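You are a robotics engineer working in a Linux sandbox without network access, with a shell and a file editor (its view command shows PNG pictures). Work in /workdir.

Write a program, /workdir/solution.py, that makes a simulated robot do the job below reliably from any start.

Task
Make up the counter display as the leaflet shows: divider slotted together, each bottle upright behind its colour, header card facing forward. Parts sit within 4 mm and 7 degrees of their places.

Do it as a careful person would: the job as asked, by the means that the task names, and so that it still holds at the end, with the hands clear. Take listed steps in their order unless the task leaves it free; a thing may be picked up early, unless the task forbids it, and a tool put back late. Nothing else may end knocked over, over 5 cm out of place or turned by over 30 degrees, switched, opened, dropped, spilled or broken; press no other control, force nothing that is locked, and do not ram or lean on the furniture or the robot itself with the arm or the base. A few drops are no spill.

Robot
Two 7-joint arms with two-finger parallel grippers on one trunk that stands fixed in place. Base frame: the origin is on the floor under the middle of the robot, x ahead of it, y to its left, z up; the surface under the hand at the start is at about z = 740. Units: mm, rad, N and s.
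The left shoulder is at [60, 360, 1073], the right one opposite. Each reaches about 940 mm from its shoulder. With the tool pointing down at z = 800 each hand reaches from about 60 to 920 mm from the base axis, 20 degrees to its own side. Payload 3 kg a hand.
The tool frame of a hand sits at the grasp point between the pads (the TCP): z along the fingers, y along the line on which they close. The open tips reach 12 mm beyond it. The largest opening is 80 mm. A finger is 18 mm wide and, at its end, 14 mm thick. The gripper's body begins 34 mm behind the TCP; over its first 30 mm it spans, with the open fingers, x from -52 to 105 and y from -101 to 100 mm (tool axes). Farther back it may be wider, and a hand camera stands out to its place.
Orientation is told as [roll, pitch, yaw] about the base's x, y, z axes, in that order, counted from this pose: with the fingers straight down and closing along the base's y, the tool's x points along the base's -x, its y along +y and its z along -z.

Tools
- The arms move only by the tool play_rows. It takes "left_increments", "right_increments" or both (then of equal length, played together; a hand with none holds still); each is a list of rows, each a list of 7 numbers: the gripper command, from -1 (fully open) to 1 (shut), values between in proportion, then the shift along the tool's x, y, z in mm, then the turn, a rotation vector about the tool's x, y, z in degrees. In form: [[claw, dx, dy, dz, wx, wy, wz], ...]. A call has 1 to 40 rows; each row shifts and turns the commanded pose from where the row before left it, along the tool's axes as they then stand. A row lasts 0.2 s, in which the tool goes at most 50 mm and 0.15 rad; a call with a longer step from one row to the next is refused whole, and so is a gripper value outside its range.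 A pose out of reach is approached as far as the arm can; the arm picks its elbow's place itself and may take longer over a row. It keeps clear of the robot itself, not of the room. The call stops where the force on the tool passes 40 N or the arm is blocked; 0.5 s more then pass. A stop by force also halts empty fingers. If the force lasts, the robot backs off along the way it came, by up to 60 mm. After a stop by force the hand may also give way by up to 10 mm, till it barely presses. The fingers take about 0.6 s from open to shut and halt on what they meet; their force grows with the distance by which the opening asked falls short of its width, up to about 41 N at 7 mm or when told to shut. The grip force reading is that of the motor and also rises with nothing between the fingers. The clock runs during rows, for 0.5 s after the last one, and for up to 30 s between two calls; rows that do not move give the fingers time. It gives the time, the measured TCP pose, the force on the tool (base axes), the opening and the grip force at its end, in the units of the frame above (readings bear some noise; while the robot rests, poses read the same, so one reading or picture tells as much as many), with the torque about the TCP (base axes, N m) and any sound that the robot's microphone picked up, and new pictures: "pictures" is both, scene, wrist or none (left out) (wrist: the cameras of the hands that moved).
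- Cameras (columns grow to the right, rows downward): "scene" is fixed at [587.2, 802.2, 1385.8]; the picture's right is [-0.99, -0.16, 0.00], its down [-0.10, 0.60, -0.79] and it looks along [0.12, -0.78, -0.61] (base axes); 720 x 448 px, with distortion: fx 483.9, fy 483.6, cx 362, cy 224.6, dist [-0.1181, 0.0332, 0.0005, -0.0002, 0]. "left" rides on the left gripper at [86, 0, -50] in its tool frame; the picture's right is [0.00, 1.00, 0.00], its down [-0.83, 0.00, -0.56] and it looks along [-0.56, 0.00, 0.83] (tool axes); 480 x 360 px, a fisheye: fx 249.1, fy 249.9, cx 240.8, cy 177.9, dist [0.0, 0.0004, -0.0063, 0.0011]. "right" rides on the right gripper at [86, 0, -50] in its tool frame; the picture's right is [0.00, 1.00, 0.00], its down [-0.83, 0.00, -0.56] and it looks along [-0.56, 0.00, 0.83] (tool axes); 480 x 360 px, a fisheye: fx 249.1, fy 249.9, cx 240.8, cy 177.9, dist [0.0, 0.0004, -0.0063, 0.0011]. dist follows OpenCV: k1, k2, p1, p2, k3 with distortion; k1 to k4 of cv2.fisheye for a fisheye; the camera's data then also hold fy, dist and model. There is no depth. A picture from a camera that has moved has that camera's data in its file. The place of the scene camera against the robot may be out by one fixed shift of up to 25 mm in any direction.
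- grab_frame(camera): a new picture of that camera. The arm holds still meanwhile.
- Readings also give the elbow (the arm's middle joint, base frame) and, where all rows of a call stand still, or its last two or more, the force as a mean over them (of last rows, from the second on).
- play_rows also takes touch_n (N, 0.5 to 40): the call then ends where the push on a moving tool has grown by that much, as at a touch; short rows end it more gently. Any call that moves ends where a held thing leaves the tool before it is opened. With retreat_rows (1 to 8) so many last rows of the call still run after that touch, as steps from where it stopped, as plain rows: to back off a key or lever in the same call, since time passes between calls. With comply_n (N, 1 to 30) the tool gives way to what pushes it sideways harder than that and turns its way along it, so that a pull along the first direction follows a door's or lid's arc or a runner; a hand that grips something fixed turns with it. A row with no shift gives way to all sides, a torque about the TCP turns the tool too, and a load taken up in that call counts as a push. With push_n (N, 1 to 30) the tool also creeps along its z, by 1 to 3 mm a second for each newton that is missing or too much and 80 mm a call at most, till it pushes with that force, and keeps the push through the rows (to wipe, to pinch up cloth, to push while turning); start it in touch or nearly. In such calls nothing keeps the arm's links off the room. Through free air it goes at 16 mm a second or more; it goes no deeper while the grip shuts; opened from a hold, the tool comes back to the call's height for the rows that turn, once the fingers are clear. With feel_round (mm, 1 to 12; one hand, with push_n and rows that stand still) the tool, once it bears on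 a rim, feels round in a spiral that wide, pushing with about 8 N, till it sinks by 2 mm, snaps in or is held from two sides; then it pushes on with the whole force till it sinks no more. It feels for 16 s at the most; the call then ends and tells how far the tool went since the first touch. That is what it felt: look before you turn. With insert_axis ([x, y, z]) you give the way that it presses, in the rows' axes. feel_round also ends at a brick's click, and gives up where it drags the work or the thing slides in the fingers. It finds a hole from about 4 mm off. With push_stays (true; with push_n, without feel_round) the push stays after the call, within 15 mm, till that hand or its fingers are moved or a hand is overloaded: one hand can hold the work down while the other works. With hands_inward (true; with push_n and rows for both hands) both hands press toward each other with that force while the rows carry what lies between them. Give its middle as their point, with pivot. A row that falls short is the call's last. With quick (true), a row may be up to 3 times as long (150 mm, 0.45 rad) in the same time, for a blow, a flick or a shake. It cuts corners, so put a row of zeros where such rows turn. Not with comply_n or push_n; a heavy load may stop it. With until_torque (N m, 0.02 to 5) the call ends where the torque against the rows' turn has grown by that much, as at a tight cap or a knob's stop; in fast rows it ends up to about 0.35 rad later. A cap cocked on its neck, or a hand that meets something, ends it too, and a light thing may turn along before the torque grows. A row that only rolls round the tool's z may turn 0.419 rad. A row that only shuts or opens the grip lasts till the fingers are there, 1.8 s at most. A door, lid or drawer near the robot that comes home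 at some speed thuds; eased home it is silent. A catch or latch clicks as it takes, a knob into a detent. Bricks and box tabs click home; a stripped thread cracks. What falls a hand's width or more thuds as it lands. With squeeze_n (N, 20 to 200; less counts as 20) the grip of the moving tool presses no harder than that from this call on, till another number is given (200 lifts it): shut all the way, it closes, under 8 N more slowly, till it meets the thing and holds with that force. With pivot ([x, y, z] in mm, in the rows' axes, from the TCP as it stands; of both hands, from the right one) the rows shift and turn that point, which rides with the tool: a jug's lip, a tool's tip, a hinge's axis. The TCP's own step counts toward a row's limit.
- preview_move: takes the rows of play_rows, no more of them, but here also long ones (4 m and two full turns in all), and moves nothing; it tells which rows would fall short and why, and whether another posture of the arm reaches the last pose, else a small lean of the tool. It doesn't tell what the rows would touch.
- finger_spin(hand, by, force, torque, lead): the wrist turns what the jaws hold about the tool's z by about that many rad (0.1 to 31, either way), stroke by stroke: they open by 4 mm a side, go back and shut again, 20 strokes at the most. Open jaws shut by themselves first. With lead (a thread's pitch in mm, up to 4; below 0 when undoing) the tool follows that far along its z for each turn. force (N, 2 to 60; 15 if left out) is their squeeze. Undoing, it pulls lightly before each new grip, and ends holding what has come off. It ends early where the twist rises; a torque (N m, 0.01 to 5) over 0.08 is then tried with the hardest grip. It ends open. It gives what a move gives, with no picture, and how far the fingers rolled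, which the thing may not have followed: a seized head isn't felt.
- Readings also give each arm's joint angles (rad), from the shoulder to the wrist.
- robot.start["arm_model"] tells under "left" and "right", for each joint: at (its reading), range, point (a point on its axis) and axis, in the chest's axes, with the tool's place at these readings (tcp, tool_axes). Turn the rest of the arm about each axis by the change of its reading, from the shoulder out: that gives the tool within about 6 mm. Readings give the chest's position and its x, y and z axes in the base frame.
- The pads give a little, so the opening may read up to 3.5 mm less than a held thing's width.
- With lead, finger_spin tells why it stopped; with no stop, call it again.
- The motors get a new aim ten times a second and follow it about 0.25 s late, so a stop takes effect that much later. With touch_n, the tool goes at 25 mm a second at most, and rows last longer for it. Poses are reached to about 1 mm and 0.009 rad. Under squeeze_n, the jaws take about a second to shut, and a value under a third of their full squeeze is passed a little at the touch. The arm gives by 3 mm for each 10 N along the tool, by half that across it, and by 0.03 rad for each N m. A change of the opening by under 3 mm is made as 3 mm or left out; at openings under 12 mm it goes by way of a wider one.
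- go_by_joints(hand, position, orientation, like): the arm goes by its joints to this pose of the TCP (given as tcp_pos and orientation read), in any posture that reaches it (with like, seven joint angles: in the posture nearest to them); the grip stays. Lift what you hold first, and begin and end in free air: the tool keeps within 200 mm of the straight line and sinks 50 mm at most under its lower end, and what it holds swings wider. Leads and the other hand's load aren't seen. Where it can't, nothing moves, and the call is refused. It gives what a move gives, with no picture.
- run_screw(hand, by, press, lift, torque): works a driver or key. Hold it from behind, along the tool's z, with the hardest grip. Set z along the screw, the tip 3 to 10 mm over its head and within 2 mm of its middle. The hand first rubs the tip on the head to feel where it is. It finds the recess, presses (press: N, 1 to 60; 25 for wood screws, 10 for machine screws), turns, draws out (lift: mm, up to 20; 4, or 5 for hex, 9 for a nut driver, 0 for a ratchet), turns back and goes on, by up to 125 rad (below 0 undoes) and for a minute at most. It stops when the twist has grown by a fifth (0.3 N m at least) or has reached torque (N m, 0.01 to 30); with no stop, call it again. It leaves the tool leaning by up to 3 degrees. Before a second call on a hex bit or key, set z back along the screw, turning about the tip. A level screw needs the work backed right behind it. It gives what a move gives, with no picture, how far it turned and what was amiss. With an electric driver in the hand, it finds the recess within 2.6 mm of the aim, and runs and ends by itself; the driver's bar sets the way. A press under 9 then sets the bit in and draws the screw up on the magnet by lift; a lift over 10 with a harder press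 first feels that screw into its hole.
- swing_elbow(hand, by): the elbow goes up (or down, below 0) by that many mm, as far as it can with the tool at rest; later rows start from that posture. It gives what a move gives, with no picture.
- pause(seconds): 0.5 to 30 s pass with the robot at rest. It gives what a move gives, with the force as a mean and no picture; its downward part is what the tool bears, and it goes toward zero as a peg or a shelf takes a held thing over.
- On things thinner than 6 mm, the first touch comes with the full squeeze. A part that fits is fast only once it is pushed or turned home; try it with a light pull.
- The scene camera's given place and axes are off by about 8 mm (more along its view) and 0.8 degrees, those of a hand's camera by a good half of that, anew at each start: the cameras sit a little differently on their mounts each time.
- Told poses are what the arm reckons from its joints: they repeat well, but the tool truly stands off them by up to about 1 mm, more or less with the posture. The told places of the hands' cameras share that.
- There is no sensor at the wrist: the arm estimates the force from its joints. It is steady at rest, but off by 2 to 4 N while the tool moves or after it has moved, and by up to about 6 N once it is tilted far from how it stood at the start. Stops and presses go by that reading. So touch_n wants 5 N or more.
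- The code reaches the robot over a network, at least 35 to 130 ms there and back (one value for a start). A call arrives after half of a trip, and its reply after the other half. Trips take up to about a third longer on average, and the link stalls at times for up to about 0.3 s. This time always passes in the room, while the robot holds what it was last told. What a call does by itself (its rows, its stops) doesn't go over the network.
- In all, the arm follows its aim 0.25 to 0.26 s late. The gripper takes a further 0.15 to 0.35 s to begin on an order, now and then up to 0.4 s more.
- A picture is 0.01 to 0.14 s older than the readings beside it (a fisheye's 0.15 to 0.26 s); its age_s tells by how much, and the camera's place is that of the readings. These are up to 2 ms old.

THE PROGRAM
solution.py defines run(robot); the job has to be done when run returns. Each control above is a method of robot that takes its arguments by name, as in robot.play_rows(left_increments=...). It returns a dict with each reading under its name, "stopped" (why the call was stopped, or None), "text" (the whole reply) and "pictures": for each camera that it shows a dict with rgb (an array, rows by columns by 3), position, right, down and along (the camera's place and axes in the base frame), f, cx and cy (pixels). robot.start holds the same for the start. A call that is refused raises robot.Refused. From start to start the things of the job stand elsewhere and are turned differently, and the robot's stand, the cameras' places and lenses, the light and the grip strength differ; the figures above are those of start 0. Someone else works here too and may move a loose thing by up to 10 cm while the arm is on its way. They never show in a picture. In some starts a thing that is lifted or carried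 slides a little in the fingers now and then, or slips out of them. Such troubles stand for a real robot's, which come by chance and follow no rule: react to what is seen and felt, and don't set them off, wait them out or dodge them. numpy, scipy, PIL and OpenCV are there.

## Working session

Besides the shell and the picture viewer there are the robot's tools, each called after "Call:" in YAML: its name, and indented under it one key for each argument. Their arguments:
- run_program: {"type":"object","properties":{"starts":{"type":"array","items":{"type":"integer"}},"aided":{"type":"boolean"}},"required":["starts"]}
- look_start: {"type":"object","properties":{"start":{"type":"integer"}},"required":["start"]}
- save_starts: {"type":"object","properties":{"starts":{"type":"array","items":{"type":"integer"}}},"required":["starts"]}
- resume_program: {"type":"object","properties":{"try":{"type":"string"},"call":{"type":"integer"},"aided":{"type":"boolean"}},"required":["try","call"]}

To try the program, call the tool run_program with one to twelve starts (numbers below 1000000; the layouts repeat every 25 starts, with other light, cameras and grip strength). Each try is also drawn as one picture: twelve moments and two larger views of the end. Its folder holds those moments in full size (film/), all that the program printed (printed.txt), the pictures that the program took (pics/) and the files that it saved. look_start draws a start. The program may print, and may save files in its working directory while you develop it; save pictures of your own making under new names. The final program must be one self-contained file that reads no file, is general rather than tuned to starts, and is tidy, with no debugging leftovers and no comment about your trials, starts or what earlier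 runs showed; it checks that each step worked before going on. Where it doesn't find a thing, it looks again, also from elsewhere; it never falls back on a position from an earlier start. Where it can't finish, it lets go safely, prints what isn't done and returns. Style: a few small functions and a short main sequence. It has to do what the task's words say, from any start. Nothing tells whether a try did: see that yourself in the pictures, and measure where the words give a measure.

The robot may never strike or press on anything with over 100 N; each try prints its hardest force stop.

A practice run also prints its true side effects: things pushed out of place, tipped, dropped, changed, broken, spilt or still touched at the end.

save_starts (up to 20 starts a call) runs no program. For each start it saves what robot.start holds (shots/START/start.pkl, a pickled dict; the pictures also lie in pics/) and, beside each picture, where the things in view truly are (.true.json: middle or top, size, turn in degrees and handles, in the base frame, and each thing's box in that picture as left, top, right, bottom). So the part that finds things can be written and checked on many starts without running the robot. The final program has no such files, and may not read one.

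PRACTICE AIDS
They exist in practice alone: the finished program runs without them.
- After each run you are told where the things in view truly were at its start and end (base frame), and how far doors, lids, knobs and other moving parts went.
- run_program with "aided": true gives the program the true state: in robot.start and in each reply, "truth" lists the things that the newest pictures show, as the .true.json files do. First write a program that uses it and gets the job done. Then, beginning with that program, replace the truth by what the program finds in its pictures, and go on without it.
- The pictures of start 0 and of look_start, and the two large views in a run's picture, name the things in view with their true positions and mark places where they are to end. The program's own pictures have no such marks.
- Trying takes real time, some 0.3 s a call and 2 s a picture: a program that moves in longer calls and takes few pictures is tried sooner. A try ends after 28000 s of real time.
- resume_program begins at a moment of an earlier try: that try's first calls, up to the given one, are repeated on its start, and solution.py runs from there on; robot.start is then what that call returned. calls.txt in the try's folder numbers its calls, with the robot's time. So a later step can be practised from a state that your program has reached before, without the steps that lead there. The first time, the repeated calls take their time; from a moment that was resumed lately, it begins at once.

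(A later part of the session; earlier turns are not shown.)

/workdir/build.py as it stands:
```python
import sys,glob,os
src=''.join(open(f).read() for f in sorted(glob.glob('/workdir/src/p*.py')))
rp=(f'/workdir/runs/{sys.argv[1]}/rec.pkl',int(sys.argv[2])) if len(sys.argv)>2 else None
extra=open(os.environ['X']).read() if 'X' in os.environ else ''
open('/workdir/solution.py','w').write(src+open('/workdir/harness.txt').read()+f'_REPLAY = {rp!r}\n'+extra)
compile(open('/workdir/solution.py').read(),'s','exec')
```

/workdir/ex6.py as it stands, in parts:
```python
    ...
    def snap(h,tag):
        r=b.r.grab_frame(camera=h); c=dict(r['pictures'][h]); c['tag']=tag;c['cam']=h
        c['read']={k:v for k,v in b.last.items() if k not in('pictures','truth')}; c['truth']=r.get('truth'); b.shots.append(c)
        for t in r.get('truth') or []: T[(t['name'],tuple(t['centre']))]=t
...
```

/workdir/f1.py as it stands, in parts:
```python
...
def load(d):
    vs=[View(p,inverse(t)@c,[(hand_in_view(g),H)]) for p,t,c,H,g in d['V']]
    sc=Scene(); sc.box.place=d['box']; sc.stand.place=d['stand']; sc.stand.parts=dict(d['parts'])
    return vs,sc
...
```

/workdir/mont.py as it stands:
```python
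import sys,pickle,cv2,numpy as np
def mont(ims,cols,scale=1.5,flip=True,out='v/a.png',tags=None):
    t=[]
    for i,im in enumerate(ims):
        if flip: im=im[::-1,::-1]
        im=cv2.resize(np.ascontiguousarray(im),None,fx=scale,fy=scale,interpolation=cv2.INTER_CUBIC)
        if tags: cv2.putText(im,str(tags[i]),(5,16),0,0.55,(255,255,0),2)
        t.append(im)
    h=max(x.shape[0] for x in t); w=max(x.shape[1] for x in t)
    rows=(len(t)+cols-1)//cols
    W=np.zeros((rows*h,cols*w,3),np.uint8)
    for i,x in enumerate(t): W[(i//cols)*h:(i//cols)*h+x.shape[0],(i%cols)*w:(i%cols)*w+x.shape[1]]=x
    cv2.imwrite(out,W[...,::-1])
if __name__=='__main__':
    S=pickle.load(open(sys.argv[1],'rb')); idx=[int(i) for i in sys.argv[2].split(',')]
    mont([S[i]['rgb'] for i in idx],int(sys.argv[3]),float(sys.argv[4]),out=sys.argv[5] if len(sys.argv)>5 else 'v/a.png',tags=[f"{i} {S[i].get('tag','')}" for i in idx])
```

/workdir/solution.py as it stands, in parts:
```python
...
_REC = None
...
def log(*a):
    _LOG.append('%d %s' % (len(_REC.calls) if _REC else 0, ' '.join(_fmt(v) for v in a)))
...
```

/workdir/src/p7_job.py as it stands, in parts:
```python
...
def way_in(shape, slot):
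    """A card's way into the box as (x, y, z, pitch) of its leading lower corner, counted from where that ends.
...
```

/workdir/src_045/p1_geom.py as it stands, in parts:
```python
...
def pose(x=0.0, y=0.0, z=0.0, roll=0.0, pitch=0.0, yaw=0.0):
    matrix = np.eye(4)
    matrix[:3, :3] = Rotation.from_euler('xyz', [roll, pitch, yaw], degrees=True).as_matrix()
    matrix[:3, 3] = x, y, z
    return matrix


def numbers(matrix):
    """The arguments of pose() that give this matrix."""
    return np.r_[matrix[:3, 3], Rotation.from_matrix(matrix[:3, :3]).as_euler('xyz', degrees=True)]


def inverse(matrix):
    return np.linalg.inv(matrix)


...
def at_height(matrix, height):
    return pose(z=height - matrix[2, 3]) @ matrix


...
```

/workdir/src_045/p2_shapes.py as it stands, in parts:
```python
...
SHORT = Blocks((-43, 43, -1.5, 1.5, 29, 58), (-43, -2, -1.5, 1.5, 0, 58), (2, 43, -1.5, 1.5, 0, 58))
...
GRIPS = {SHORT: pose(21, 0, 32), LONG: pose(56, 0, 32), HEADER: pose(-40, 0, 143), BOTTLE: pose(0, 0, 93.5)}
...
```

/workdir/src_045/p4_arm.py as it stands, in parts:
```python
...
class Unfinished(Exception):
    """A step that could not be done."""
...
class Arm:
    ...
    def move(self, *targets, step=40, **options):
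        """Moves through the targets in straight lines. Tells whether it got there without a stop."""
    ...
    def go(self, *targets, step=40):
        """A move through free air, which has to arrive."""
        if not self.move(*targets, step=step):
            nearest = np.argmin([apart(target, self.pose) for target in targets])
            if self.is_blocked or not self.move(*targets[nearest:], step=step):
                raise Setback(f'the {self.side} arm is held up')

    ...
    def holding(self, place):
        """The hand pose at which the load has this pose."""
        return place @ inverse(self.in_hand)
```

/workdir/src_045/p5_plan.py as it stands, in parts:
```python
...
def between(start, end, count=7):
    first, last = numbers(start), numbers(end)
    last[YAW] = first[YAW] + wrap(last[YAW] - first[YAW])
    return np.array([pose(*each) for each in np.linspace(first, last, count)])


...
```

Call:
run_program:
  starts: [216,217,218,219,220,221,222,223,224,225,226,227]

```text
start 216: the program ran to its end; ended at 826 s after 575 calls; force stops 0; side effects: none; picture: runs/045_start216/film.png
truly, at the start (base frame, mm): counter box middle [669.0, -39.0, 771.0], turned -93.0 degrees; long divider strip middle [796.0, 205.0, 777.0], turned -121.0 degrees; short divider strip middle [654.0, 289.0, 777.0], turned -121.0 degrees; short divider strip middle [702.0, 261.0, 777.0], turned -121.0 degrees; short divider strip middle [749.0, 233.0, 777.0], turned -121.0 degrees; header card middle [842.0, 178.0, 833.0], turned -121.0 degrees; blue display bottle middle [703.0, -223.0, 797.0], turned -151.0 degrees; white display bottle middle [606.0, -370.0, 797.0], turned -103.0 degrees; pink display bottle middle [615.0, -471.0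, 797.0], turned -88.0 degrees; orange display bottle middle [658.0, -294.0, 797.0], turned -74.0 degrees; blue display bottle middle [695.0, -479.0, 797.0], turned -96.0 degrees; white display bottle middle [853.0, -218.0, 797.0], turned -86.0 degrees; orange display bottle middle [808.0, -367.0, 797.0], turned 124.0 degrees; pink display bottle middle [796.0, -498.0, 797.0], turned -99.0 degrees; purple display bottle middle [675.0, -382.0, 797.0], turned -67.0 degrees; strip stand middle [749.0, 233.0, 752.0], turned -121.0 degrees
truly, at the end (base frame, mm): counter box middle [667.0, -46.0, 771.0], turned -90.0 degrees; long divider strip middle [664.0, -45.0, 773.0], turned -91.0 degrees; short divider strip middle [664.0, -45.0, 773.0], turned -1.0 degrees; short divider strip middle [665.0, 0.0, 773.0], turned -1.0 degrees; short divider strip middle [663.0, -90.0, 773.0], turned 0.0 degrees; header card middle [711.0, -47.0, 829.0], turned -90.0 degrees; blue display bottle middle [686.0, -115.0, 801.0], turned 152.0 degrees; white display bottle middle [643.0, -23.0, 801.0], turned -147.0 degrees; pink display bottle middle [688.0, 21.0, 801.0], turned -122.0 degrees; orange display bottle middle [686.0, -69.0, 801.0], turned -126.0 degrees; blue display bottle middle [641.0, -114.0, 801.0], turned -131.0 degrees; white display bottle middle [687.0, -23.0, 801.0], turned -142.0 degrees; orange display bottle middle [641.0, -69.0, 801.0], turned 79.0 degrees; pink display bottle middle [641.0, 22.0, 801.0], turned -134.0 degrees; purple display bottle middle [675.0, -382.0, 797.0], turned -67.0 degrees
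The display is made up.

start 217: the program ran to its end; ended at 834 s after 577 calls; force stops 0; side effects: none; picture: runs/045_start217/film.png
truly, at the start (base frame, mm): counter box middle [667.0, -54.0, 771.0], turned 157.0 degrees; long divider strip middle [762.0, 183.0, 777.0], turned -100.0 degrees; short divider strip middle [599.0, 210.0, 777.0], turned -100.0 degrees; short divider strip middle [653.0, 201.0, 777.0], turned -100.0 degrees; short divider strip middle [707.0, 192.0, 777.0], turned -100.0 degrees; header card middle [814.0, 174.0, 833.0], turned -100.0 degrees; blue display bottle middle [585.0, -187.0, 797.0], turned -123.0 degrees; white display bottle middle [585.0, -302.0, 797.0], turned -67.0 degrees; pink display bottle middle [646.0, -407.0, 797.0], turned 65.0 degrees; orange display bottle middle [702.0, -185.0, 797.0], turned -122.0 degrees; blue display bottle middle [652.0, -274.0, 797.0], turned -83.0 degrees; white display bottle middle [820.0, -113.0, 797.0], turned -62.0 degrees; orange display bottle middle [818.0, -197.0, 797.0], turned 94.0 degrees; pink display bottle middle [842.0, -325.0, 797.0], turned -24.0 degrees; purple display bottle middle [725.0, -282.0, 797.0], turned -67.0 degrees; strip stand middle [707.0, 192.0, 752.0], turned -100.0 degrees
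truly, at the end (base frame, mm): counter box middle [627.0, -23.0, 771.0], turned 156.0 degrees; long divider strip middle [629.0, -19.0, 773.0], turned 157.0 degrees; short divider strip middle [629.0, -19.0, 773.0], turned -113.0 degrees; short divider strip middle [670.0, -37.0, 773.0], turned -113.0 degrees; short divider strip middle [587.0, -1.0, 773.0], turned -114.0 degrees; header card middle [609.0, -63.0, 829.0], turned 156.0 degrees; blue display bottle middle [557.0, -13.0, 801.0], turned 60.0 degrees; white display bottle middle [658.0, -7.0, 801.0], turned 127.0 degrees; pink display bottle middle [698.0, -26.0, 801.0], turned -89.0 degrees; orange display bottle middle [598.0, -31.0, 801.0], turned 64.0 degrees; blue display bottle middle [575.0, 30.0, 801.0], turned 110.0 degrees; white display bottle middle [641.0, -48.0, 801.0], turned 121.0 degrees; orange display bottle middle [617.0, 12.0, 801.0], turned -77.0 degrees; pink display bottle middle [681.0, -67.0, 801.0], turned 174.0 degrees
The display is made up.

start 218: the program ran to its end; ended at 935 s after 631 calls; force stops 0; side effects: none; picture: runs/045_start218/film.png
truly, at the start (base frame, mm): counter box middle [782.0, 11.0, 771.0], turned -24.0 degrees; long divider strip middle [836.0, 267.0, 777.0], turned -82.0 degrees; short divider strip middle [673.0, 246.0, 777.0], turned -82.0 degrees; short divider strip middle [727.0, 253.0, 777.0], turned -82.0 degrees; short divider strip middle [782.0, 260.0, 777.0], turned -82.0 degrees; header card middle [889.0, 274.0, 833.0], turned -82.0 degrees; blue display bottle middle [620.0, -146.0, 797.0], turned -117.0 degrees; white display bottle middle [598.0, -327.0, 797.0], turned 13.0 degrees; pink display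 bottle middle [759.0, -483.0, 797.0], turned -88.0 degrees; orange display bottle middle [809.0, -131.0, 797.0], turned -72.0 degrees; blue display bottle middle [609.0, -411.0, 797.0], turned 14.0 degrees; white display bottle middle [914.0, -121.0, 797.0], turned -114.0 degrees; orange display bottle middle [849.0, -275.0, 797.0], turned -96.0 degrees; pink display bottle middle [929.0, -372.0, 797.0], turned -42.0 degrees; purple display bottle middle [725.0, -332.0, 797.0], turned -67.0 degrees
truly, at the end (base frame, mm): counter box middle [680.0, 6.0, 771.0], turned -26.0 degrees; short divider strip middle [679.0, 2.0, 773.0], turned 64.0 degrees; short divider strip middle [638.0, 22.0, 773.0], turned 65.0 degrees; short divider strip middle [720.0, -18.0, 773.0], turned 63.0 degrees; header card middle [700.0, 46.0, 829.0], turned -26.0 degrees; blue display bottle middle [750.0, -7.0, 801.0], turned -119.0 degrees; white display bottle middle [650.0, -8.0, 801.0], turned 28.0 degrees; pink display bottle middle [607.0, 11.0, 801.0], turned -59.0 degrees; orange display bottle middle [709.0, 14.0, 801.0], turned -70.0 degrees; blue display bottle middle [729.0, -48.0, 801.0], turned 38.0 degrees; white display bottle middle [669.0, 34.0, 801.0], turned -111.0 degrees; orange display bottle middle [689.0, -28.0, 801.0], turned -83.0 degrees; pink display bottle middle [629.0, 53.0, 801.0], turned -22.0 degrees
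The display is made up.

start 219: the program ran to its end; ended at 348 s after 216 calls; force stops 0; side effects: none; picture: runs/045_start219/film.png
truly, at the start (base frame, mm): counter box middle [779.0, -80.0, 771.0], turned 48.0 degrees; long divider strip middle [750.0, 144.0, 777.0], turned -86.0 degrees; short divider strip middle [586.0, 132.0, 777.0], turned -86.0 degrees; short divider strip middle [640.0, 136.0, 777.0], turned -86.0 degrees; short divider strip middle [695.0, 140.0, 777.0], turned -86.0 degrees; header card middle [803.0, 149.0, 833.0], turned -86.0 degrees; blue display bottle middle [637.0, -163.0, 797.0], turned -118.0 degrees; white display bottle middle [552.0, -368.0, 797.0], turned -107.0 degrees; pink display bottle middle [558.0, -469.0, 797.0], turned -128.0 degrees; orange display bottle middle [632.0, -262.0, 797.0], turned -126.0 degrees; blue display bottle middle [669.0, -528.0, 797.0], turned -120.0 degrees; white display bottle middle [777.0, -243.0, 797.0], turned -104.0 degrees; orange display bottle middle [749.0, -315.0, 797.0], turned -114.0 degrees; pink display bottle middle [795.0, -429.0, 797.0], turned -55.0 degrees; purple display bottle middle [675.0, -382.0, 797.0], turned -67.0 degrees; strip stand middle [695.0, 140.0, 752.0], turned -86.0 degrees
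truly, at the end (base frame, mm): counter box middle [665.0, -15.0, 771.0], turned 50.0 degrees; long divider strip middle [679.0, -26.0, 745.0], turned 50.0 degrees; short divider strip middle [569.0, 215.0, 769.0], turned -16.0 degrees; short divider strip middle [641.0, 136.0, 777.0], turned -85.0 degrees; short divider strip middle [696.0, 140.0, 777.0], turned -85.0 degrees; header card middle [801.0, 235.0, 830.0], turned -85.0 degrees; blue display bottle middle [637.0, -163.0, 797.0], turned -118.0 degrees; white display bottle middle [552.0, -368.0, 797.0], turned -107.0 degrees; pink display bottle middle [558.0, -469.0, 797.0], turned -128.0 degrees; orange display bottle middle [632.0, -262.0, 797.0], turned -126.0 degrees; blue display bottle middle [669.0, -528.0, 797.0], turned -120.0 degrees; white display bottle middle [777.0, -243.0, 797.0], turned -104.0 degrees; orange display bottle middle [749.0, -315.0, 797.0], turned -114.0 degrees; pink display bottle middle [795.0, -429.0, 797.0], turned -55.0 degrees; purple display bottle middle [675.0, -382.0, 797.0], turned -67.0 degrees
Stopped: the long strip doesn't stand.
Not in the display: the short strip 1, the short strip 2, the short strip 3, the header, 8 of the bottles.

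start 220: the program ran to its end; ended at 745 s after 526 calls; force stops 0; side effects: none; picture: runs/045_start220/film.png
truly, at the start (base frame, mm): counter box middle [692.0, -89.0, 771.0], turned -105.0 degrees; long divider strip middle [724.0, 258.0, 777.0], turned -65.0 degrees; short divider strip middle [575.0, 188.0, 777.0], turned -65.0 degrees; short divider strip middle [625.0, 211.0, 777.0], turned -65.0 degrees; short divider strip middle [674.0, 235.0, 777.0], turned -65.0 degrees; header card middle [773.0, 281.0, 833.0], turned -65.0 degrees; blue display bottle middle [528.0, -254.0, 797.0], turned -104.0 degrees; white display bottle middle [561.0, -337.0, 797.0], turned 89.0 degrees; pink display bottle middle [489.0, -401.0, 797.0], turned -86.0 degrees; orange display bottle middle [621.0, -267.0, 797.0], turned -100.0 degrees; blue display bottle middle [620.0, -401.0, 797.0], turned -106.0 degrees; white display bottle middle [766.0, -250.0, 797.0], turned -69.0 degrees; orange display bottle middle [785.0, -314.0, 797.0], turned -81.0 degrees; pink display bottle middle [762.0, -445.0, 797.0], turned -93.0 degrees; strip stand middle [674.0, 235.0, 752.0], turned -65.0 degrees; purple display bottle middle [625.0, -332.0, 797.0], turned -67.0 degrees
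truly, at the end (base frame, mm): counter box middle [634.0, -60.0, 771.0], turned -102.0 degrees; long divider strip middle [630.0, -58.0, 773.0], turned -102.0 degrees; short divider strip middle [630.0, -58.0, 773.0], turned -12.0 degrees; short divider strip middle [640.0, -14.0, 773.0], turned -12.0 degrees; short divider strip middle [621.0, -102.0, 773.0], turned -13.0 degrees; header card middle [677.0, -70.0, 829.0], turned -102.0 degrees; blue display bottle middle [639.0, -130.0, 801.0], turned -174.0 degrees; white display bottle middle [612.0, -31.0, 801.0], turned 29.0 degrees; pink display bottle middle [667.0, 2.0, 801.0], turned -137.0 degrees; orange display bottle middle [648.0, -86.0, 801.0], turned -166.0 degrees; blue display bottle middle [594.0, -121.0, 801.0], turned -160.0 degrees; white display bottle middle [657.0, -40.0, 801.0], turned -135.0 degrees; orange display bottle middle [603.0, -76.0, 801.0], turned -142.0 degrees; pink display bottle middle [621.0, 13.0, 801.0], turned -143.0 degrees; purple display bottle middle [625.0, -332.0, 797.0], turned -67.0 degrees
The display is made up.

start 221: the program ran to its end; ended at 629 s after 420 calls; force stops 1, the hardest at 40 N; side effects: none; picture: runs/045_start221/film.png
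truly, at the start (base frame, mm): counter box middle [608.0, 54.0, 771.0], turned 175.0 degrees; long divider strip middle [769.0, 325.0, 777.0], turned -105.0 degrees; short divider strip middle [610.0, 368.0, 777.0], turned -105.0 degrees; short divider strip middle [663.0, 354.0, 777.0], turned -105.0 degrees; short divider strip middle [716.0, 340.0, 777.0], turned -105.0 degrees; header card middle [821.0, 312.0, 833.0], turned -105.0 degrees; blue display bottle middle [629.0, -109.0, 797.0], turned -100.0 degrees; white display bottle middle [493.0, -185.0, 797.0], turned -81.0 degrees; pink display bottle middle [550.0, -408.0, 797.0], turned -25.0 degrees; orange display bottle middle [727.0, -63.0, 797.0], turned 91.0 degrees; blue display bottle middle [650.0, -415.0, 797.0], turned -113.0 degrees; white display bottle middle [670.0, -183.0, 797.0], turned -56.0 degrees; orange display bottle middle [819.0, -257.0, 797.0], turned -130.0 degrees; pink display bottle middle [702.0, -327.0, 797.0], turned 104.0 degrees; purple display bottle middle [625.0, -282.0, 797.0], turned -67.0 degrees; strip stand middle [716.0, 340.0, 752.0], turned -105.0 degrees
truly, at the end (base frame, mm): counter box middle [604.0, 57.0, 771.0], turned 176.0 degrees; long divider strip middle [605.0, 60.0, 773.0], turned 175.0 degrees; short divider strip middle [605.0, 60.0, 773.0], turned -95.0 degrees; short divider strip middle [695.0, 204.0, 769.0], turned -58.0 degrees; short divider strip middle [679.0, 350.0, 777.0], turned -105.0 degrees; header card middle [808.0, 404.0, 830.0], turned -106.0 degrees; blue display bottle middle [629.0, -109.0, 797.0], turned -100.0 degrees; white display bottle middle [493.0, -185.0, 797.0], turned -81.0 degrees; pink display bottle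 middle [550.0, -408.0, 797.0], turned -25.0 degrees; orange display bottle middle [727.0, -63.0, 797.0], turned 91.0 degrees; blue display bottle middle [650.0, -415.0, 797.0], turned -113.0 degrees; white display bottle middle [670.0, -183.0, 797.0], turned -56.0 degrees; orange display bottle middle [819.0, -257.0, 797.0], turned -130.0 degrees; pink display bottle middle [702.0, -327.0, 797.0], turned 104.0 degrees; purple display bottle middle [625.0, -282.0, 797.0], turned -67.0 degrees; strip stand middle [680.0, 350.0, 752.0], turned -105.0 degrees
Stopped: the short strip 2 is not in sight.
Not in the display: the short strip 2, the short strip 3, the header, 8 of the bottles.

start 222: the program ran to its end; ended at 815 s after 546 calls; force stops 0; side effects: none; picture: runs/045_start222/film.png
truly, at the start (base frame, mm): counter box middle [690.0, 91.0, 771.0], turned 95.0 degrees; long divider strip middle [635.0, 319.0, 777.0], turned -89.0 degrees; short divider strip middle [470.0, 316.0, 777.0], turned -89.0 degrees; short divider strip middle [525.0, 317.0, 777.0], turned -89.0 degrees; short divider strip middle [580.0, 318.0, 777.0], turned -89.0 degrees; header card middle [689.0, 320.0, 833.0], turned -89.0 degrees; blue display bottle middle [497.0, -98.0, 797.0], turned -142.0 degrees; white display bottle middle [481.0, -187.0, 797.0], turned -88.0 degrees; pink display bottle middle [555.0, -316.0, 797.0], turned -59.0 degrees; orange display bottle middle [569.0, -88.0, 797.0], turned -115.0 degrees; blue display bottle middle [553.0, -241.0, 797.0], turned -100.0 degrees; white display bottle middle [637.0, -209.0, 797.0], turned -67.0 degrees; orange display bottle middle [782.0, -274.0, 797.0], turned -37.0 degrees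; pink display bottle middle [727.0, -406.0, 797.0], turned -75.0 degrees; purple display bottle middle [625.0, -282.0, 797.0], turned -67.0 degrees; strip stand middle [580.0, 318.0, 752.0], turned -89.0 degrees
truly, at the end (base frame, mm): counter box middle [671.0, 57.0, 771.0], turned 142.0 degrees; long divider strip middle [674.0, 60.0, 773.0], turned 142.0 degrees; short divider strip middle [674.0, 60.0, 773.0], turned -128.0 degrees; short divider strip middle [710.0, 32.0, 773.0], turned -129.0 degrees; short divider strip middle [638.0, 88.0, 773.0], turned -127.0 degrees; header card middle [642.0, 22.0, 829.0], turned 142.0 degrees; blue display bottle middle [606.0, 85.0, 801.0], turned 14.0 degrees; white display bottle middle [705.0, 64.0, 801.0], turned 76.0 degrees; pink display bottle middle [713.0, 0.0, 801.0], turned 123.0 degrees; orange display bottle middle [642.0, 56.0, 801.0], turned 43.0 degrees; blue display bottle middle [635.0, 120.0, 801.0], turned 74.0 degrees; white display bottle middle [679.0, 29.0, 801.0], turned 105.0 degrees; orange display bottle middle [670.0, 93.0, 801.0], turned 143.0 degrees; pink display bottle middle [741.0, 36.0, 801.0], turned 115.0 degrees; strip stand middle [584.0, 318.0, 752.0], turned -89.0 degrees; purple display bottle middle [625.0, -282.0, 797.0], turned -67.0 degrees
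The display is made up.

start 223: the program ran to its end; ended at 836 s after 601 calls; force stops 0; side effects: none; picture: runs/045_start223/film.png
truly, at the start (base frame, mm): counter box middle [671.0, 78.0, 771.0], turned -82.0 degrees; long divider strip middle [781.0, 248.0, 777.0], turned -89.0 degrees; short divider strip middle [616.0, 244.0, 777.0], turned -89.0 degrees; short divider strip middle [671.0, 245.0, 777.0], turned -89.0 degrees; short divider strip middle [726.0, 246.0, 777.0], turned -89.0 degrees; header card middle [834.0, 249.0, 833.0], turned -89.0 degrees; blue display bottle middle [623.0, -258.0, 797.0], turned -102.0 degrees; white display bottle middle [625.0, -332.0, 797.0], turned -75.0 degrees; pink display bottle middle [618.0, -442.0, 797.0], turned -68.0 degrees; orange display bottle middle [707.0, -125.0, 797.0], turned -120.0 degrees; blue display bottle middle [740.0, -412.0, 797.0], turned -82.0 degrees; white display bottle middle [840.0, -184.0, 797.0], turned 122.0 degrees; orange display bottle middle [824.0, -258.0, 797.0], turned 15.0 degrees; pink display bottle middle [867.0, -325.0, 797.0], turned -80.0 degrees; strip stand middle [726.0, 246.0, 752.0], turned -89.0 degrees
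truly, at the end (base frame, mm): counter box middle [666.0, 67.0, 771.0], turned -66.0 degrees; long divider strip middle [662.0, 65.0, 773.0], turned -66.0 degrees; short divider strip middle [662.0, 65.0, 773.0], turned 24.0 degrees; short divider strip middle [644.0, 106.0, 773.0], turned 24.0 degrees; short divider strip middle [680.0, 24.0, 773.0], turned 23.0 degrees; header card middle [708.0, 85.0, 829.0], turned -66.0 degrees; blue display bottle middle [711.0, 11.0, 801.0], turned -134.0 degrees; white display bottle middle [632.0, 77.0, 801.0], turned -99.0 degrees; pink display bottle middle [614.0, 117.0, 801.0], turned -82.0 degrees; orange display bottle middle [692.0, 52.0, 801.0], turned -160.0 degrees; blue display bottle middle [670.0, -6.0, 801.0], turned -99.0 degrees; white display bottle middle [674.0, 95.0, 801.0], turned 88.0 degrees; orange display bottle middle [652.0, 35.0, 801.0], turned -14.0 degrees; pink display bottle middle [657.0, 137.0, 801.0], turned -104.0 degrees
The display is made up.

start 224: the program ran to its end; ended at 289 s after 187 calls; force stops 0; side effects: none; picture: runs/045_start224/film.png
truly, at the start (base frame, mm): counter box middle [750.0, -43.0, 771.0], turned -140.0 degrees; long divider strip middle [744.0, 243.0, 777.0], turned -105.0 degrees; short divider strip middle [585.0, 285.0, 777.0], turned -105.0 degrees; short divider strip middle [638.0, 271.0, 777.0], turned -105.0 degrees; short divider strip middle [691.0, 257.0, 777.0], turned -105.0 degrees; header card middle [796.0, 229.0, 833.0], turned -105.0 degrees; blue display bottle middle [582.0, -176.0, 797.0], turned -133.0 degrees; white display bottle middle [489.0, -272.0, 797.0], turned -101.0 degrees; pink display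 bottle middle [558.0, -299.0, 797.0], turned -107.0 degrees; orange display bottle middle [629.0, -255.0, 797.0], turned -110.0 degrees; blue display bottle middle [642.0, -434.0, 797.0], turned -85.0 degrees; white display bottle middle [797.0, -258.0, 797.0], turned -99.0 degrees; orange display bottle middle [689.0, -345.0, 797.0], turned -98.0 degrees; pink display bottle middle [841.0, -370.0, 797.0], turned -154.0 degrees; purple display bottle middle [625.0, -332.0, 797.0], turned -67.0 degrees; strip stand middle [691.0, 257.0, 752.0], turned -105.0 degrees
truly, at the end (base frame, mm): counter box middle [691.0, -13.0, 771.0], turned -95.0 degrees; long divider strip middle [678.0, 122.0, 775.0], turned -103.0 degrees; short divider strip middle [586.0, 284.0, 777.0], turned -105.0 degrees; short divider strip middle [640.0, 270.0, 777.0], turned -105.0 degrees; short divider strip middle [693.0, 256.0, 777.0], turned -105.0 degrees; header card middle [824.0, 311.0, 830.0], turned -105.0 degrees; blue display bottle middle [582.0, -176.0, 797.0], turned -133.0 degrees; white display bottle middle [489.0, -272.0, 797.0], turned -101.0 degrees; pink display bottle middle [558.0, -299.0, 797.0], turned -107.0 degrees; orange display bottle middle [629.0, -255.0, 797.0], turned -110.0 degrees; blue display bottle middle [642.0, -434.0, 797.0], turned -85.0 degrees; white display bottle middle [797.0, -258.0, 797.0], turned -99.0 degrees; orange display bottle middle [689.0, -345.0, 797.0], turned -98.0 degrees; pink display bottle middle [841.0, -370.0, 797.0], turned -154.0 degrees; purple display bottle middle [625.0, -332.0, 797.0], turned -67.0 degrees
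Stopped: the long strip is not in sight.
Not in the display: the short strip 1, the short strip 2, the short strip 3, the long strip, the header, 8 of the bottles.

start 225: the program ran to its end; ended at 849 s after 598 calls; force stops 0; side effects: none; picture: runs/045_start225/film.png
truly, at the start (base frame, mm): counter box middle [808.0, 113.0, 771.0], turned -12.0 degrees; long divider strip middle [765.0, 358.0, 777.0], turned -76.0 degrees; short divider strip middle [605.0, 318.0, 777.0], turned -76.0 degrees; short divider strip middle [659.0, 332.0, 777.0], turned -76.0 degrees; short divider strip middle [712.0, 345.0, 777.0], turned -76.0 degrees; header card middle [817.0, 371.0, 833.0], turned -76.0 degrees; blue display bottle middle [670.0, -41.0, 797.0], turned -144.0 degrees; white display bottle middle [588.0, -137.0, 797.0], turned -75.0 degrees; pink display bottle middle [623.0, -311.0, 797.0], turned -90.0 degrees; orange display bottle middle [734.0, -136.0, 797.0], turned -116.0 degrees; blue display bottle middle [740.0, -295.0, 797.0], turned -93.0 degrees; white display bottle middle [889.0, -102.0, 797.0], turned -61.0 degrees; orange display bottle middle [860.0, -213.0, 797.0], turned -103.0 degrees; pink display bottle middle [904.0, -302.0, 797.0], turned -80.0 degrees; strip stand middle [712.0, 345.0, 752.0], turned -76.0 degrees; purple display bottle middle [725.0, -232.0, 797.0], turned -67.0 degrees
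truly, at the end (base frame, mm): counter box middle [653.0, 99.0, 771.0], turned -43.0 degrees; long divider strip middle [650.0, 96.0, 773.0], turned 137.0 degrees; short divider strip middle [651.0, 96.0, 773.0], turned 47.0 degrees; short divider strip middle [617.0, 127.0, 773.0], turned 47.0 degrees; short divider strip middle [684.0, 65.0, 773.0], turned 47.0 degrees; header card middle [683.0, 131.0, 829.0], turned -43.0 degrees; blue display bottle middle [716.0, 66.0, 801.0], turned -169.0 degrees; white display bottle middle [651.0, 129.0, 801.0], turned -96.0 degrees; pink display bottle middle [618.0, 159.0, 801.0], turned -93.0 degrees; orange display bottle middle [683.0, 97.0, 801.0], turned -133.0 degrees; blue display bottle middle [685.0, 33.0, 801.0], turned -97.0 degrees; white display bottle middle [619.0, 96.0, 801.0], turned -76.0 degrees; orange display bottle middle [653.0, 64.0, 801.0], turned -112.0 degrees; pink display bottle middle [587.0, 126.0, 801.0], turned -82.0 degrees
The display is made up.

start 226: the program ran to its end; ended at 882 s after 582 calls; force stops 0; side effects: none; picture: runs/045_start226/film.png
truly, at the start (base frame, mm): counter box middle [808.0, 72.0, 771.0], turned -19.0 degrees; long divider strip middle [784.0, 254.0, 777.0], turned -75.0 degrees; short divider strip middle [624.0, 211.0, 777.0], turned -75.0 degrees; short divider strip middle [677.0, 225.0, 777.0], turned -75.0 degrees; short divider strip middle [731.0, 240.0, 777.0], turned -75.0 degrees; header card middle [835.0, 268.0, 833.0], turned -75.0 degrees; blue display bottle middle [764.0, -75.0, 797.0], turned 147.0 degrees; white display bottle middle [656.0, -202.0, 797.0], turned -86.0 degrees; pink display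 bottle middle [565.0, -374.0, 797.0], turned -99.0 degrees; orange display bottle middle [670.0, -98.0, 797.0], turned -97.0 degrees; blue display bottle middle [693.0, -419.0, 797.0], turned -62.0 degrees; white display bottle middle [846.0, -209.0, 797.0], turned -87.0 degrees; orange display bottle middle [733.0, -186.0, 797.0], turned -128.0 degrees; pink display bottle middle [887.0, -395.0, 797.0], turned -47.0 degrees; purple display bottle middle [725.0, -282.0, 797.0], turned -67.0 degrees; strip stand middle [731.0, 240.0, 752.0], turned -75.0 degrees
truly, at the end (base frame, mm): counter box middle [650.0, 58.0, 771.0], turned -19.0 degrees; long divider strip middle [648.0, 54.0, 773.0], turned 161.0 degrees; short divider strip middle [648.0, 55.0, 773.0], turned 71.0 degrees; short divider strip middle [606.0, 69.0, 773.0], turned 71.0 degrees; short divider strip middle [691.0, 40.0, 773.0], turned 72.0 degrees; header card middle [664.0, 101.0, 829.0], turned -19.0 degrees; blue display bottle middle [721.0, 54.0, 801.0], turned 151.0 degrees; white display bottle middle [635.0, 84.0, 801.0], turned -75.0 degrees; pink display bottle middle [592.0, 97.0, 801.0], turned -71.0 degrees; orange display bottle middle [678.0, 69.0, 801.0], turned -94.0 degrees; blue display bottle middle [707.0, 11.0, 801.0], turned -30.0 degrees; white display bottle middle [621.0, 41.0, 801.0], turned -72.0 degrees; orange display bottle middle [664.0, 25.0, 801.0], turned -117.0 degrees; pink display bottle middle [577.0, 54.0, 801.0], turned -18.0 degrees
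The display is made up.

start 227: the program ran to its end; ended at 848 s after 610 calls; force stops 0; side effects: none; picture: runs/045_start227/film.png
truly, at the start (base frame, mm): counter box middle [770.0, -114.0, 771.0], turned 15.0 degrees; long divider strip middle [820.0, 210.0, 777.0], turned -85.0 degrees; short divider strip middle [655.0, 195.0, 777.0], turned -85.0 degrees; short divider strip middle [710.0, 200.0, 777.0], turned -85.0 degrees; short divider strip middle [765.0, 205.0, 777.0], turned -85.0 degrees; header card middle [873.0, 214.0, 833.0], turned -85.0 degrees; blue display bottle middle [752.0, -237.0, 797.0], turned -97.0 degrees; white display bottle middle [598.0, -310.0, 797.0], turned 24.0 degrees; pink display bottle middle [599.0, -452.0, 797.0], turned -126.0 degrees; orange display bottle middle [601.0, -182.0, 797.0], turned -135.0 degrees; blue display bottle middle [680.0, -464.0, 797.0], turned 173.0 degrees; white display bottle middle [825.0, -241.0, 797.0], turned -92.0 degrees; orange display bottle middle [746.0, -302.0, 797.0], turned -76.0 degrees; pink display bottle middle [777.0, -476.0, 797.0], turned -35.0 degrees; strip stand middle [765.0, 205.0, 752.0], turned -85.0 degrees; purple display bottle middle [725.0, -382.0, 797.0], turned -67.0 degrees
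truly, at the end (base frame, mm): counter box middle [662.0, -32.0, 771.0], turned 15.0 degrees; long divider strip middle [663.0, -35.0, 773.0], turned 15.0 degrees; short divider strip middle [663.0, -35.0, 773.0], turned -75.0 degrees; short divider strip middle [619.0, -47.0, 773.0], turned -74.0 degrees; short divider strip middle [706.0, -23.0, 773.0], turned -71.0 degrees; header card middle [650.0, 11.0, 829.0], turned 15.0 degrees; blue display bottle middle [723.0, 4.0, 801.0], turned -18.0 degrees; white display bottle middle [648.0, -64.0, 801.0], turned 78.0 degrees; pink display bottle middle [592.0, -30.0, 801.0], turned -60.0 degrees; orange display bottle middle [678.0, -8.0, 801.0], turned -94.0 degrees; blue display bottle middle [735.0, -39.0, 801.0], turned -117.0 degrees; white display bottle middle [636.0, -19.0, 801.0], turned -41.0 degrees; orange display bottle middle [692.0, -50.0, 801.0], turned -20.0 degrees; pink display bottle middle [605.0, -76.0, 801.0], turned 30.0 degrees; purple display bottle middle [725.0, -382.0, 797.0], turned -67.0 degrees
The display is made up.
```

```bash
cd /workdir; grep -c SETBACK runs/045*/log.txt; W=160 ./lg 045_start219 125 190 all | grep -v swing | head -70
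```

```text
runs/045_start216/log.txt:0
runs/045_start217/log.txt:0
runs/045_start218/log.txt:0
runs/045_start219/log.txt:10
runs/045_start220/log.txt:1
runs/045_start221/log.txt:8
runs/045_start222/log.txt:0
runs/045_start223/log.txt:0
runs/045_start224/log.txt:1
runs/045_start225/log.txt:0
runs/045_start226/log.txt:0
runs/045_start227/log.txt:2
126 drawn 0.93 0.18
127   l [606.6 29.7 972.1 0.0 0.1 48.4] e [-0.0 0.4 0.5 -0.3 0.1 -0.1] g 3.00 F (0.60 -0.40 -0.80) 
129 confirm box [660.1 -16.9 48.8] moved [1.4 0.5 0.4] 0.95
129 looks right True
130   l [697.7 20.8 972.2 -0.0 4.1 48.8] e [-0.2 0.1 -0.0 -0.2 -0.1 0.0] g 3.00 F (1.20 -1.10 0.30) 
131   l [697.7 20.8 842.3 -0.0 4.1 48.8] e [-0.6 -0.2 0.8 -0.0 0.3 0.1] g 3.00 F (0.10 -0.70 0.90) 
132   l [702.1 25.8 779.1 -0.0 0.1 48.8] e [-1.0 0.3 -0.3 0.1 0.2 0.1] g 3.00 F (-0.80 -0.30 -0.30) 
132 entered [2.9 0.2 2.9 0.1 0.2 0.1]
133   l [702.1 25.8 770.1 -0.0 0.1 48.8] e [-0.8 -0.3 6.3 0.2 0.1 0.1] g 3.00 F (0.20 -0.70 -0.10) TOUCH 5
133 seated [3.2 -0.4 0.4 0.2 0.1 0.1]
136   l [701.8 25.0 776.4 0.2 0.2 49.0] e [0.5 0.7 -0.0 -0.1 0.1 -0.0] g 4.00 F (0.60 0.10 -0.20) 
138   l [701.8 25.2 776.4 0.2 0.2 49.0] e [0.4 0.5 -0.0 -0.0 0.1 -0.0] g 8.00 F (1.10 0.00 -0.20) 
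144 tilt (4 4 4)
145   l [701.7 25.3 776.4 0.1 0.2 49.0] e [0.3 0.4 0.0 -0.0 0.1 -0.0] g 16.00 F (1.10 0.20 -0.20) 
146   l [701.8 25.5 811.4 0.1 0.2 49.0] e [-0.2 0.4 -0.2 0.1 0.0 -0.1] g 16.00 F (0.30 -0.20 -0.40) 
147   l [701.7 25.5 990.0 0.2 0.3 49.0] e [-0.9 0.4 -0.0 -0.0 -0.1 0.0] g 16.00 F (0.40 -1.50 0.00) 
148   l [701.5 25.4 990.0 0.1 0.2 49.0] e [-0.5 0.5 -0.1 -0.0 -0.1 0.0] g 79.80 F (1.50 -0.90 -0.60) 
150   l [660.1 -16.9 940.0 0.0 0.0 3.8] e [-0.0 -0.4 0.2 -0.2 0.1 0.2] g 79.80 F (0.40 -1.40 0.80) 
152 confirm box [664.5 -12.4 49.0] moved [6.3 -0.4 0.2] 0.89
152 find_card long strip [1.2 -3.4 4.0 0.0 0.0 1.4] 0.52
153   l [660.1 -17.0 990.0 -0.1 0.0 3.9] e [-0.0 -0.2 -0.1 -0.1 0.1 0.1] g 79.80 F (-0.80 -1.20 0.30) 
155   l [571.8 121.6 940.0 0.0 0.0 -40.4] e [0.0 -0.5 0.6 0.2 0.3 0.4] g 79.80 F (-0.20 0.00 0.60) 
157 confirm stand [693.8 142.7 -85.2] moved [-1.3 -1.7 0.2] 0.92
157 find_card short strip 1 [1.7 -108.9 8.0 0.4 0.0 -0.0] 0.96
158   l [571.7 121.5 940.1 0.1 0.1 -40.3] e [0.1 -0.4 0.4 0.1 0.3 0.3] g 22.20 F (-0.40 -1.10 0.80) 
159   l [571.6 121.4 990.0 0.1 0.2 -40.2] e [0.1 0.3 0.2 0.0 0.2 0.2] g 22.20 F (0.70 -0.90 -0.30) 
161   l [586.5 112.6 815.0 0.4 0.0 -85.2] e [0.8 -0.5 0.3 -0.0 0.1 -0.0] g 22.20 F (-1.00 0.40 0.90) 
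163 confirm stand [694.7 141.6 -85.4] moved [1.2 0.8 -0.2] 0.88
164   l [587.3 111.9 815.1 0.4 0.0 -85.4] e [0.5 0.3 0.0 -0.0 0.1 0.3] g 22.20 F (-0.20 -1.00 1.20) 
165   l [587.6 111.9 780.0 0.4 0.0 -85.4] e [0.4 -0.0 -0.3 -0.0 0.1 0.2] g 22.20 F (-0.70 -0.40 0.10) 
166   l [587.6 111.8 779.9 0.4 0.0 -85.3] e [0.2 0.1 -0.2 -0.0 0.1 0.2] g 3.00 F (-0.70 -0.40 0.00) 
167   l [587.9 111.6 804.7 0.0 0.1 -85.4] e [-0.2 -0.0 -0.3 -0.1 -0.1 -0.3] g 3.00 F (0.00 0.10 -0.70) 
169 drawn 0.94 0.45
170   l [692.6 -36.8 901.7 0.0 0.1 139.0] e [1.1 0.2 0.5 -0.0 0.2 0.2] g 3.00 F (-0.50 -0.30 0.00) 
172 confirm box [664.8 -12.8 49.0] moved [-0.1 -0.5 -0.0] 0.90
172 corner 1.50 -0.70 1.31 -0.61
172 looks right True
172 long [0.0 2.3 0.0 0.0 0.0 0.1] 0.71
173   l [646.2 -9.5 901.8 0.0 -3.9 139.0] e [0.3 -0.3 0.0 -0.0 0.3 -0.2] g 3.00 F (0.20 -0.70 -0.50) 
174   l [646.2 -9.5 851.0 0.0 -3.9 139.0] e [-0.1 -0.7 -0.1 0.0 0.3 0.3] g 3.00 F (-0.40 -1.10 1.10) 
175   l [653.7 -4.0 778.7 0.0 0.1 139.0] e [0.2 0.5 0.1 0.1 -0.2 0.3] g 3.00 F (0.40 -1.70 1.20) 
175 entered [-1.7 0.4 3.0 0.1 -0.2 0.3]
176   l [653.7 -4.0 769.7 0.0 0.1 139.0] e [-0.2 0.3 9.1 0.1 -0.2 0.3] g 3.00 F (-1.70 -1.80 1.30) TOUCH 4
176 seated [-2.2 0.3 3.0 0.1 -0.2 0.3]
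177   l [653.7 -4.0 780.3 0.0 0.1 139.0] e [0.4 -0.1 -0.4 -0.1 0.5 -0.2] g 3.00 F (2.10 -0.50 0.70) 
178   l [653.7 -4.0 769.7 0.0 0.1 139.0] e [0.1 -0.2 9.0 -0.1 0.5 -0.2] g 3.00 F (0.80 -0.80 -0.10) TOUCH 3
178 seated [-2.2 -0.1 3.2 -0.1 0.5 -0.2]
179   l [653.7 -4.0 780.2 0.0 0.1 139.0] e [0.6 -0.3 -0.3 0.1 -0.2 -0.1] g 3.00 F (0.40 -1.20 0.40) 
180   l [653.7 -4.0 769.7 0.0 0.1 139.0] e [-0.5 0.0 8.9 0.1 -0.2 -0.1] g 3.00 F (-0.70 -1.00 1.30) TOUCH 3
180 seated [-2.4 0.1 2.8 0.1 -0.2 -0.1]
181   l [653.7 -4.0 780.1 0.0 0.1 139.0] e [-0.1 -0.2 0.2 -0.3 -0.0 -0.0] g 3.00 F (1.30 -0.70 -0.10) 
182   l [653.7 -4.0 769.7 0.0 0.1 139.0] e [0.2 -0.4 9.1 -0.3 0.1 -0.0] g 3.00 F (0.90 -1.00 0.50) TOUCH 3
182 seated [-2.0 -0.5 3.1 -0.3 0.1 -0.0]
183   l [653.7 -4.0 780.3 0.0 0.1 139.0] e [0.4 -0.6 -0.2 0.1 -0.2 -0.1] g 3.00 F (1.00 -0.70 0.50) 
184   l [653.7 -3.8 845.2 0.0 0.1 138.9] e [-0.0 0.1 0.0 0.1 -0.2 -0.2] g 3.00 F (0.90 -0.70 -1.20) 
185   l [598.6 259.0 980.0 0.0 0.0 -49.6] e [-0.6 -0.1 -0.4 -0.2 0.0 -0.1] g 3.00 F (0.60 -1.60 -0.60) 
189 from side [1.0 0.3 -0.3] 0.96 near [1.0 0.4 -0.4] 0.96
190   l [693.9 -38.2 902.0 0.0 0.0 139.0] e [-0.3 -0.4 -0.2 0.1 -0.1 0.0] g 3.00 F (-0.60 0.00 1.50) 
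```

```bash
cd /workdir; python rp.py 045_start219 129,135,140,142,144,152,172 3 1
```

```text
(no output)
```

View /workdir/v/a.png

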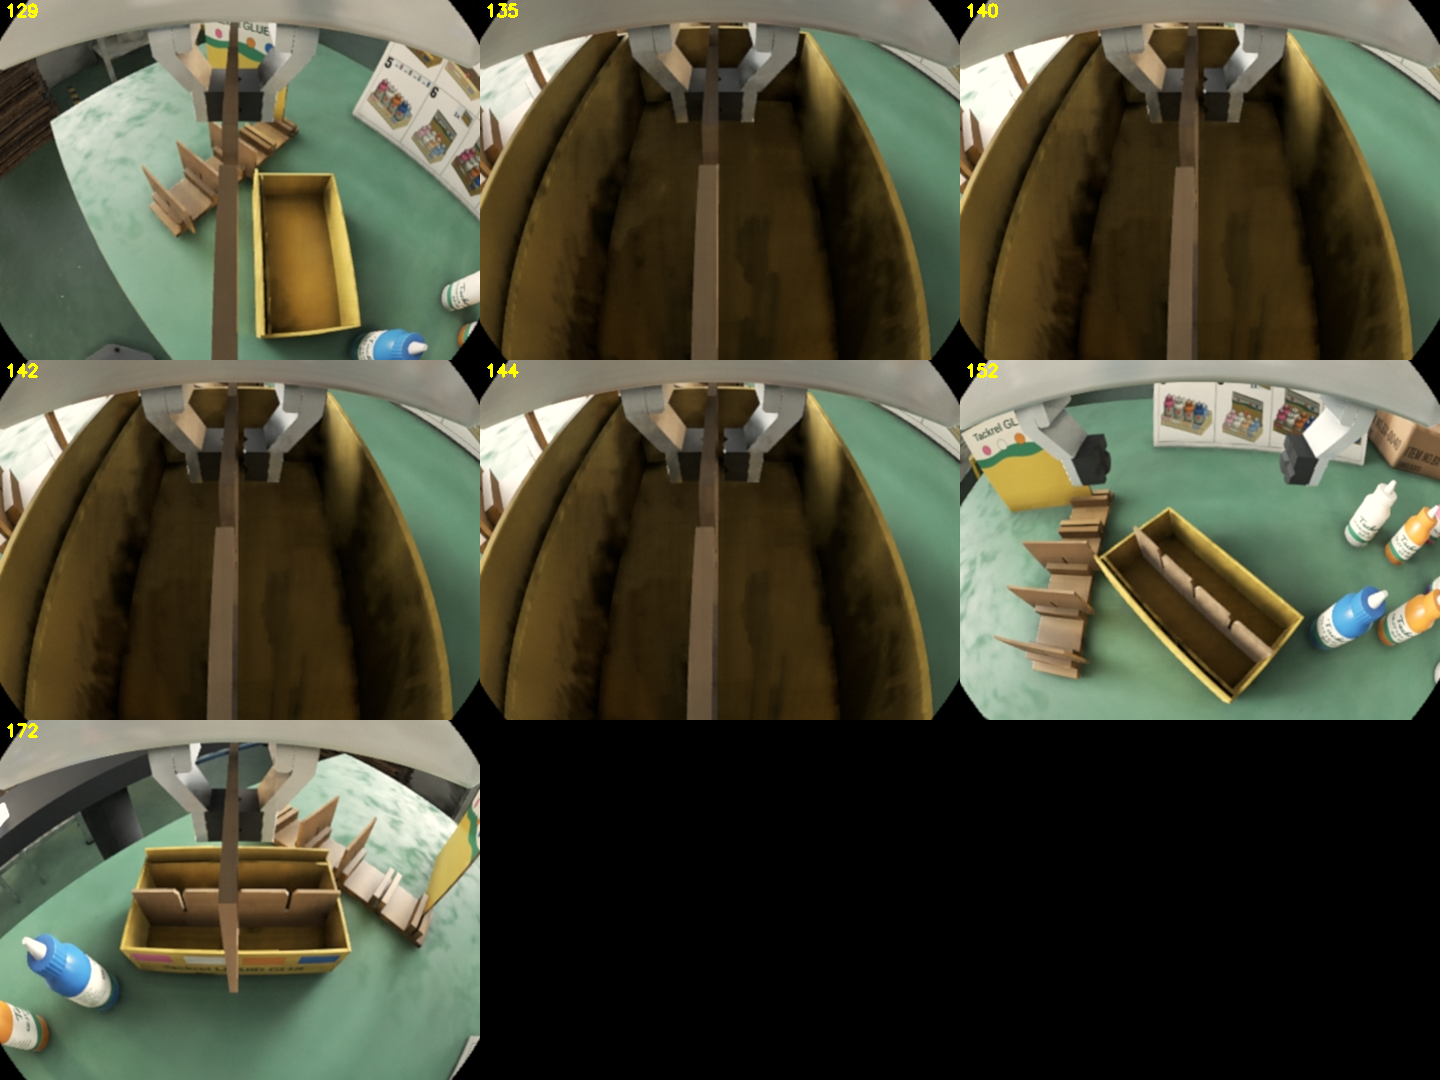

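```bash
cd /workdir; cat > x7.txt <<'E'
# stepwise lower_card with truth
def _t(key):
    return [(t['centre'], t['yaw'], t['tilt']) for t in _REC.calls[-1][2].get('truth') or [] if key in t['name']]
def lower_card(arm, place, slot, _old=lower_card):
    if arm.load is not SHORT: return _old(arm, place, slot)
    end = -1 if slot > 0.5 else np.sign(GRIPS[arm.load][0, 3])
    corner = pose(end * arm.load.half_length)
    way = [arm.holding(place @ corner @ pose(end * x, y, z, pitch=end * pitch) @ inverse(corner))
           for x, y, z, pitch in way_in(arm.load, end * slot)]
    log('slot', slot, 'place', numbers(place))
    arm.go(at_height(way[0], arm.aim[2, 3]), step=15)
    arm.move(pose(z=10) @ way[0], step=15, touch_n=7)
    for k, w in enumerate(way[:1] + list(between(way[0], way[1], 4)[1:]) + way[2:-1]):
        arm.move(w, step=5, touch_n=7); snap(arm)
        log('T', k, _t('long'), _t('box'), [t for t in _t('short') if t[0][2] > 785])
    raise Unfinished('test')
def clear_away(*a): pass
E
X=x7.txt python build.py 045_start219_ 172 2>&1 | tail -1; ls -d runs/045_start219*; X=x7.txt python build.py 045_start219 172
```

```text
runs/045_start219
```

Call:
resume_program:
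  try: "045_start219"
  call: 172
  aided: true

```text
start 219: the program ran to its end; ended at 308 s after 24 calls; force stops 0; side effects: wj strip is still touched; picture: runs/046_start219/film.png
truly, at the start (base frame, mm): counter box middle [779.0, -80.0, 771.0], turned 48.0 degrees; long divider strip middle [750.0, 144.0, 777.0], turned -86.0 degrees; short divider strip middle [586.0, 132.0, 777.0], turned -86.0 degrees; short divider strip middle [640.0, 136.0, 777.0], turned -86.0 degrees; short divider strip middle [695.0, 140.0, 777.0], turned -86.0 degrees; header card middle [803.0, 149.0, 833.0], turned -86.0 degrees; blue display bottle middle [637.0, -163.0, 797.0], turned -118.0 degrees; white display bottle middle [552.0, -368.0, 797.0], turned -107.0 degrees; pink display bottle middle [558.0, -469.0, 797.0], turned -128.0 degrees; orange display bottle middle [632.0, -262.0, 797.0], turned -126.0 degrees; blue display bottle middle [669.0, -528.0, 797.0], turned -120.0 degrees; white display bottle middle [777.0, -243.0, 797.0], turned -104.0 degrees; orange display bottle middle [749.0, -315.0, 797.0], turned -114.0 degrees; pink display bottle middle [795.0, -429.0, 797.0], turned -55.0 degrees; purple display bottle middle [675.0, -382.0, 797.0], turned -67.0 degrees; strip stand middle [695.0, 140.0, 752.0], turned -86.0 degrees
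truly, at the end (base frame, mm): counter box middle [666.0, -15.0, 771.0], turned 49.0 degrees; long divider strip middle [667.0, -16.0, 773.0], turned 49.0 degrees; short divider strip middle [380.0, 501.0, 1056.0], turned 0.0 degrees; short divider strip middle [641.0, 136.0, 777.0], turned -85.0 degrees; short divider strip middle [696.0, 140.0, 777.0], turned -85.0 degrees; header card middle [801.0, 235.0, 830.0], turned -85.0 degrees; blue display bottle middle [637.0, -163.0, 797.0], turned -118.0 degrees; white display bottle middle [552.0, -368.0, 797.0], turned -107.0 degrees; pink display bottle middle [558.0, -469.0, 797.0], turned -128.0 degrees; orange display bottle middle [632.0, -262.0, 797.0], turned -126.0 degrees; blue display bottle middle [669.0, -528.0, 797.0], turned -120.0 degrees; white display bottle middle [777.0, -243.0, 797.0], turned -104.0 degrees; orange display bottle middle [749.0, -315.0, 797.0], turned -114.0 degrees; pink display bottle middle [795.0, -429.0, 797.0], turned -55.0 degrees; purple display bottle middle [675.0, -382.0, 797.0], turned -67.0 degrees
Stopped: test.
Not in the display: the short strip 2, the short strip 3, the header, 8 of the bottles.
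```

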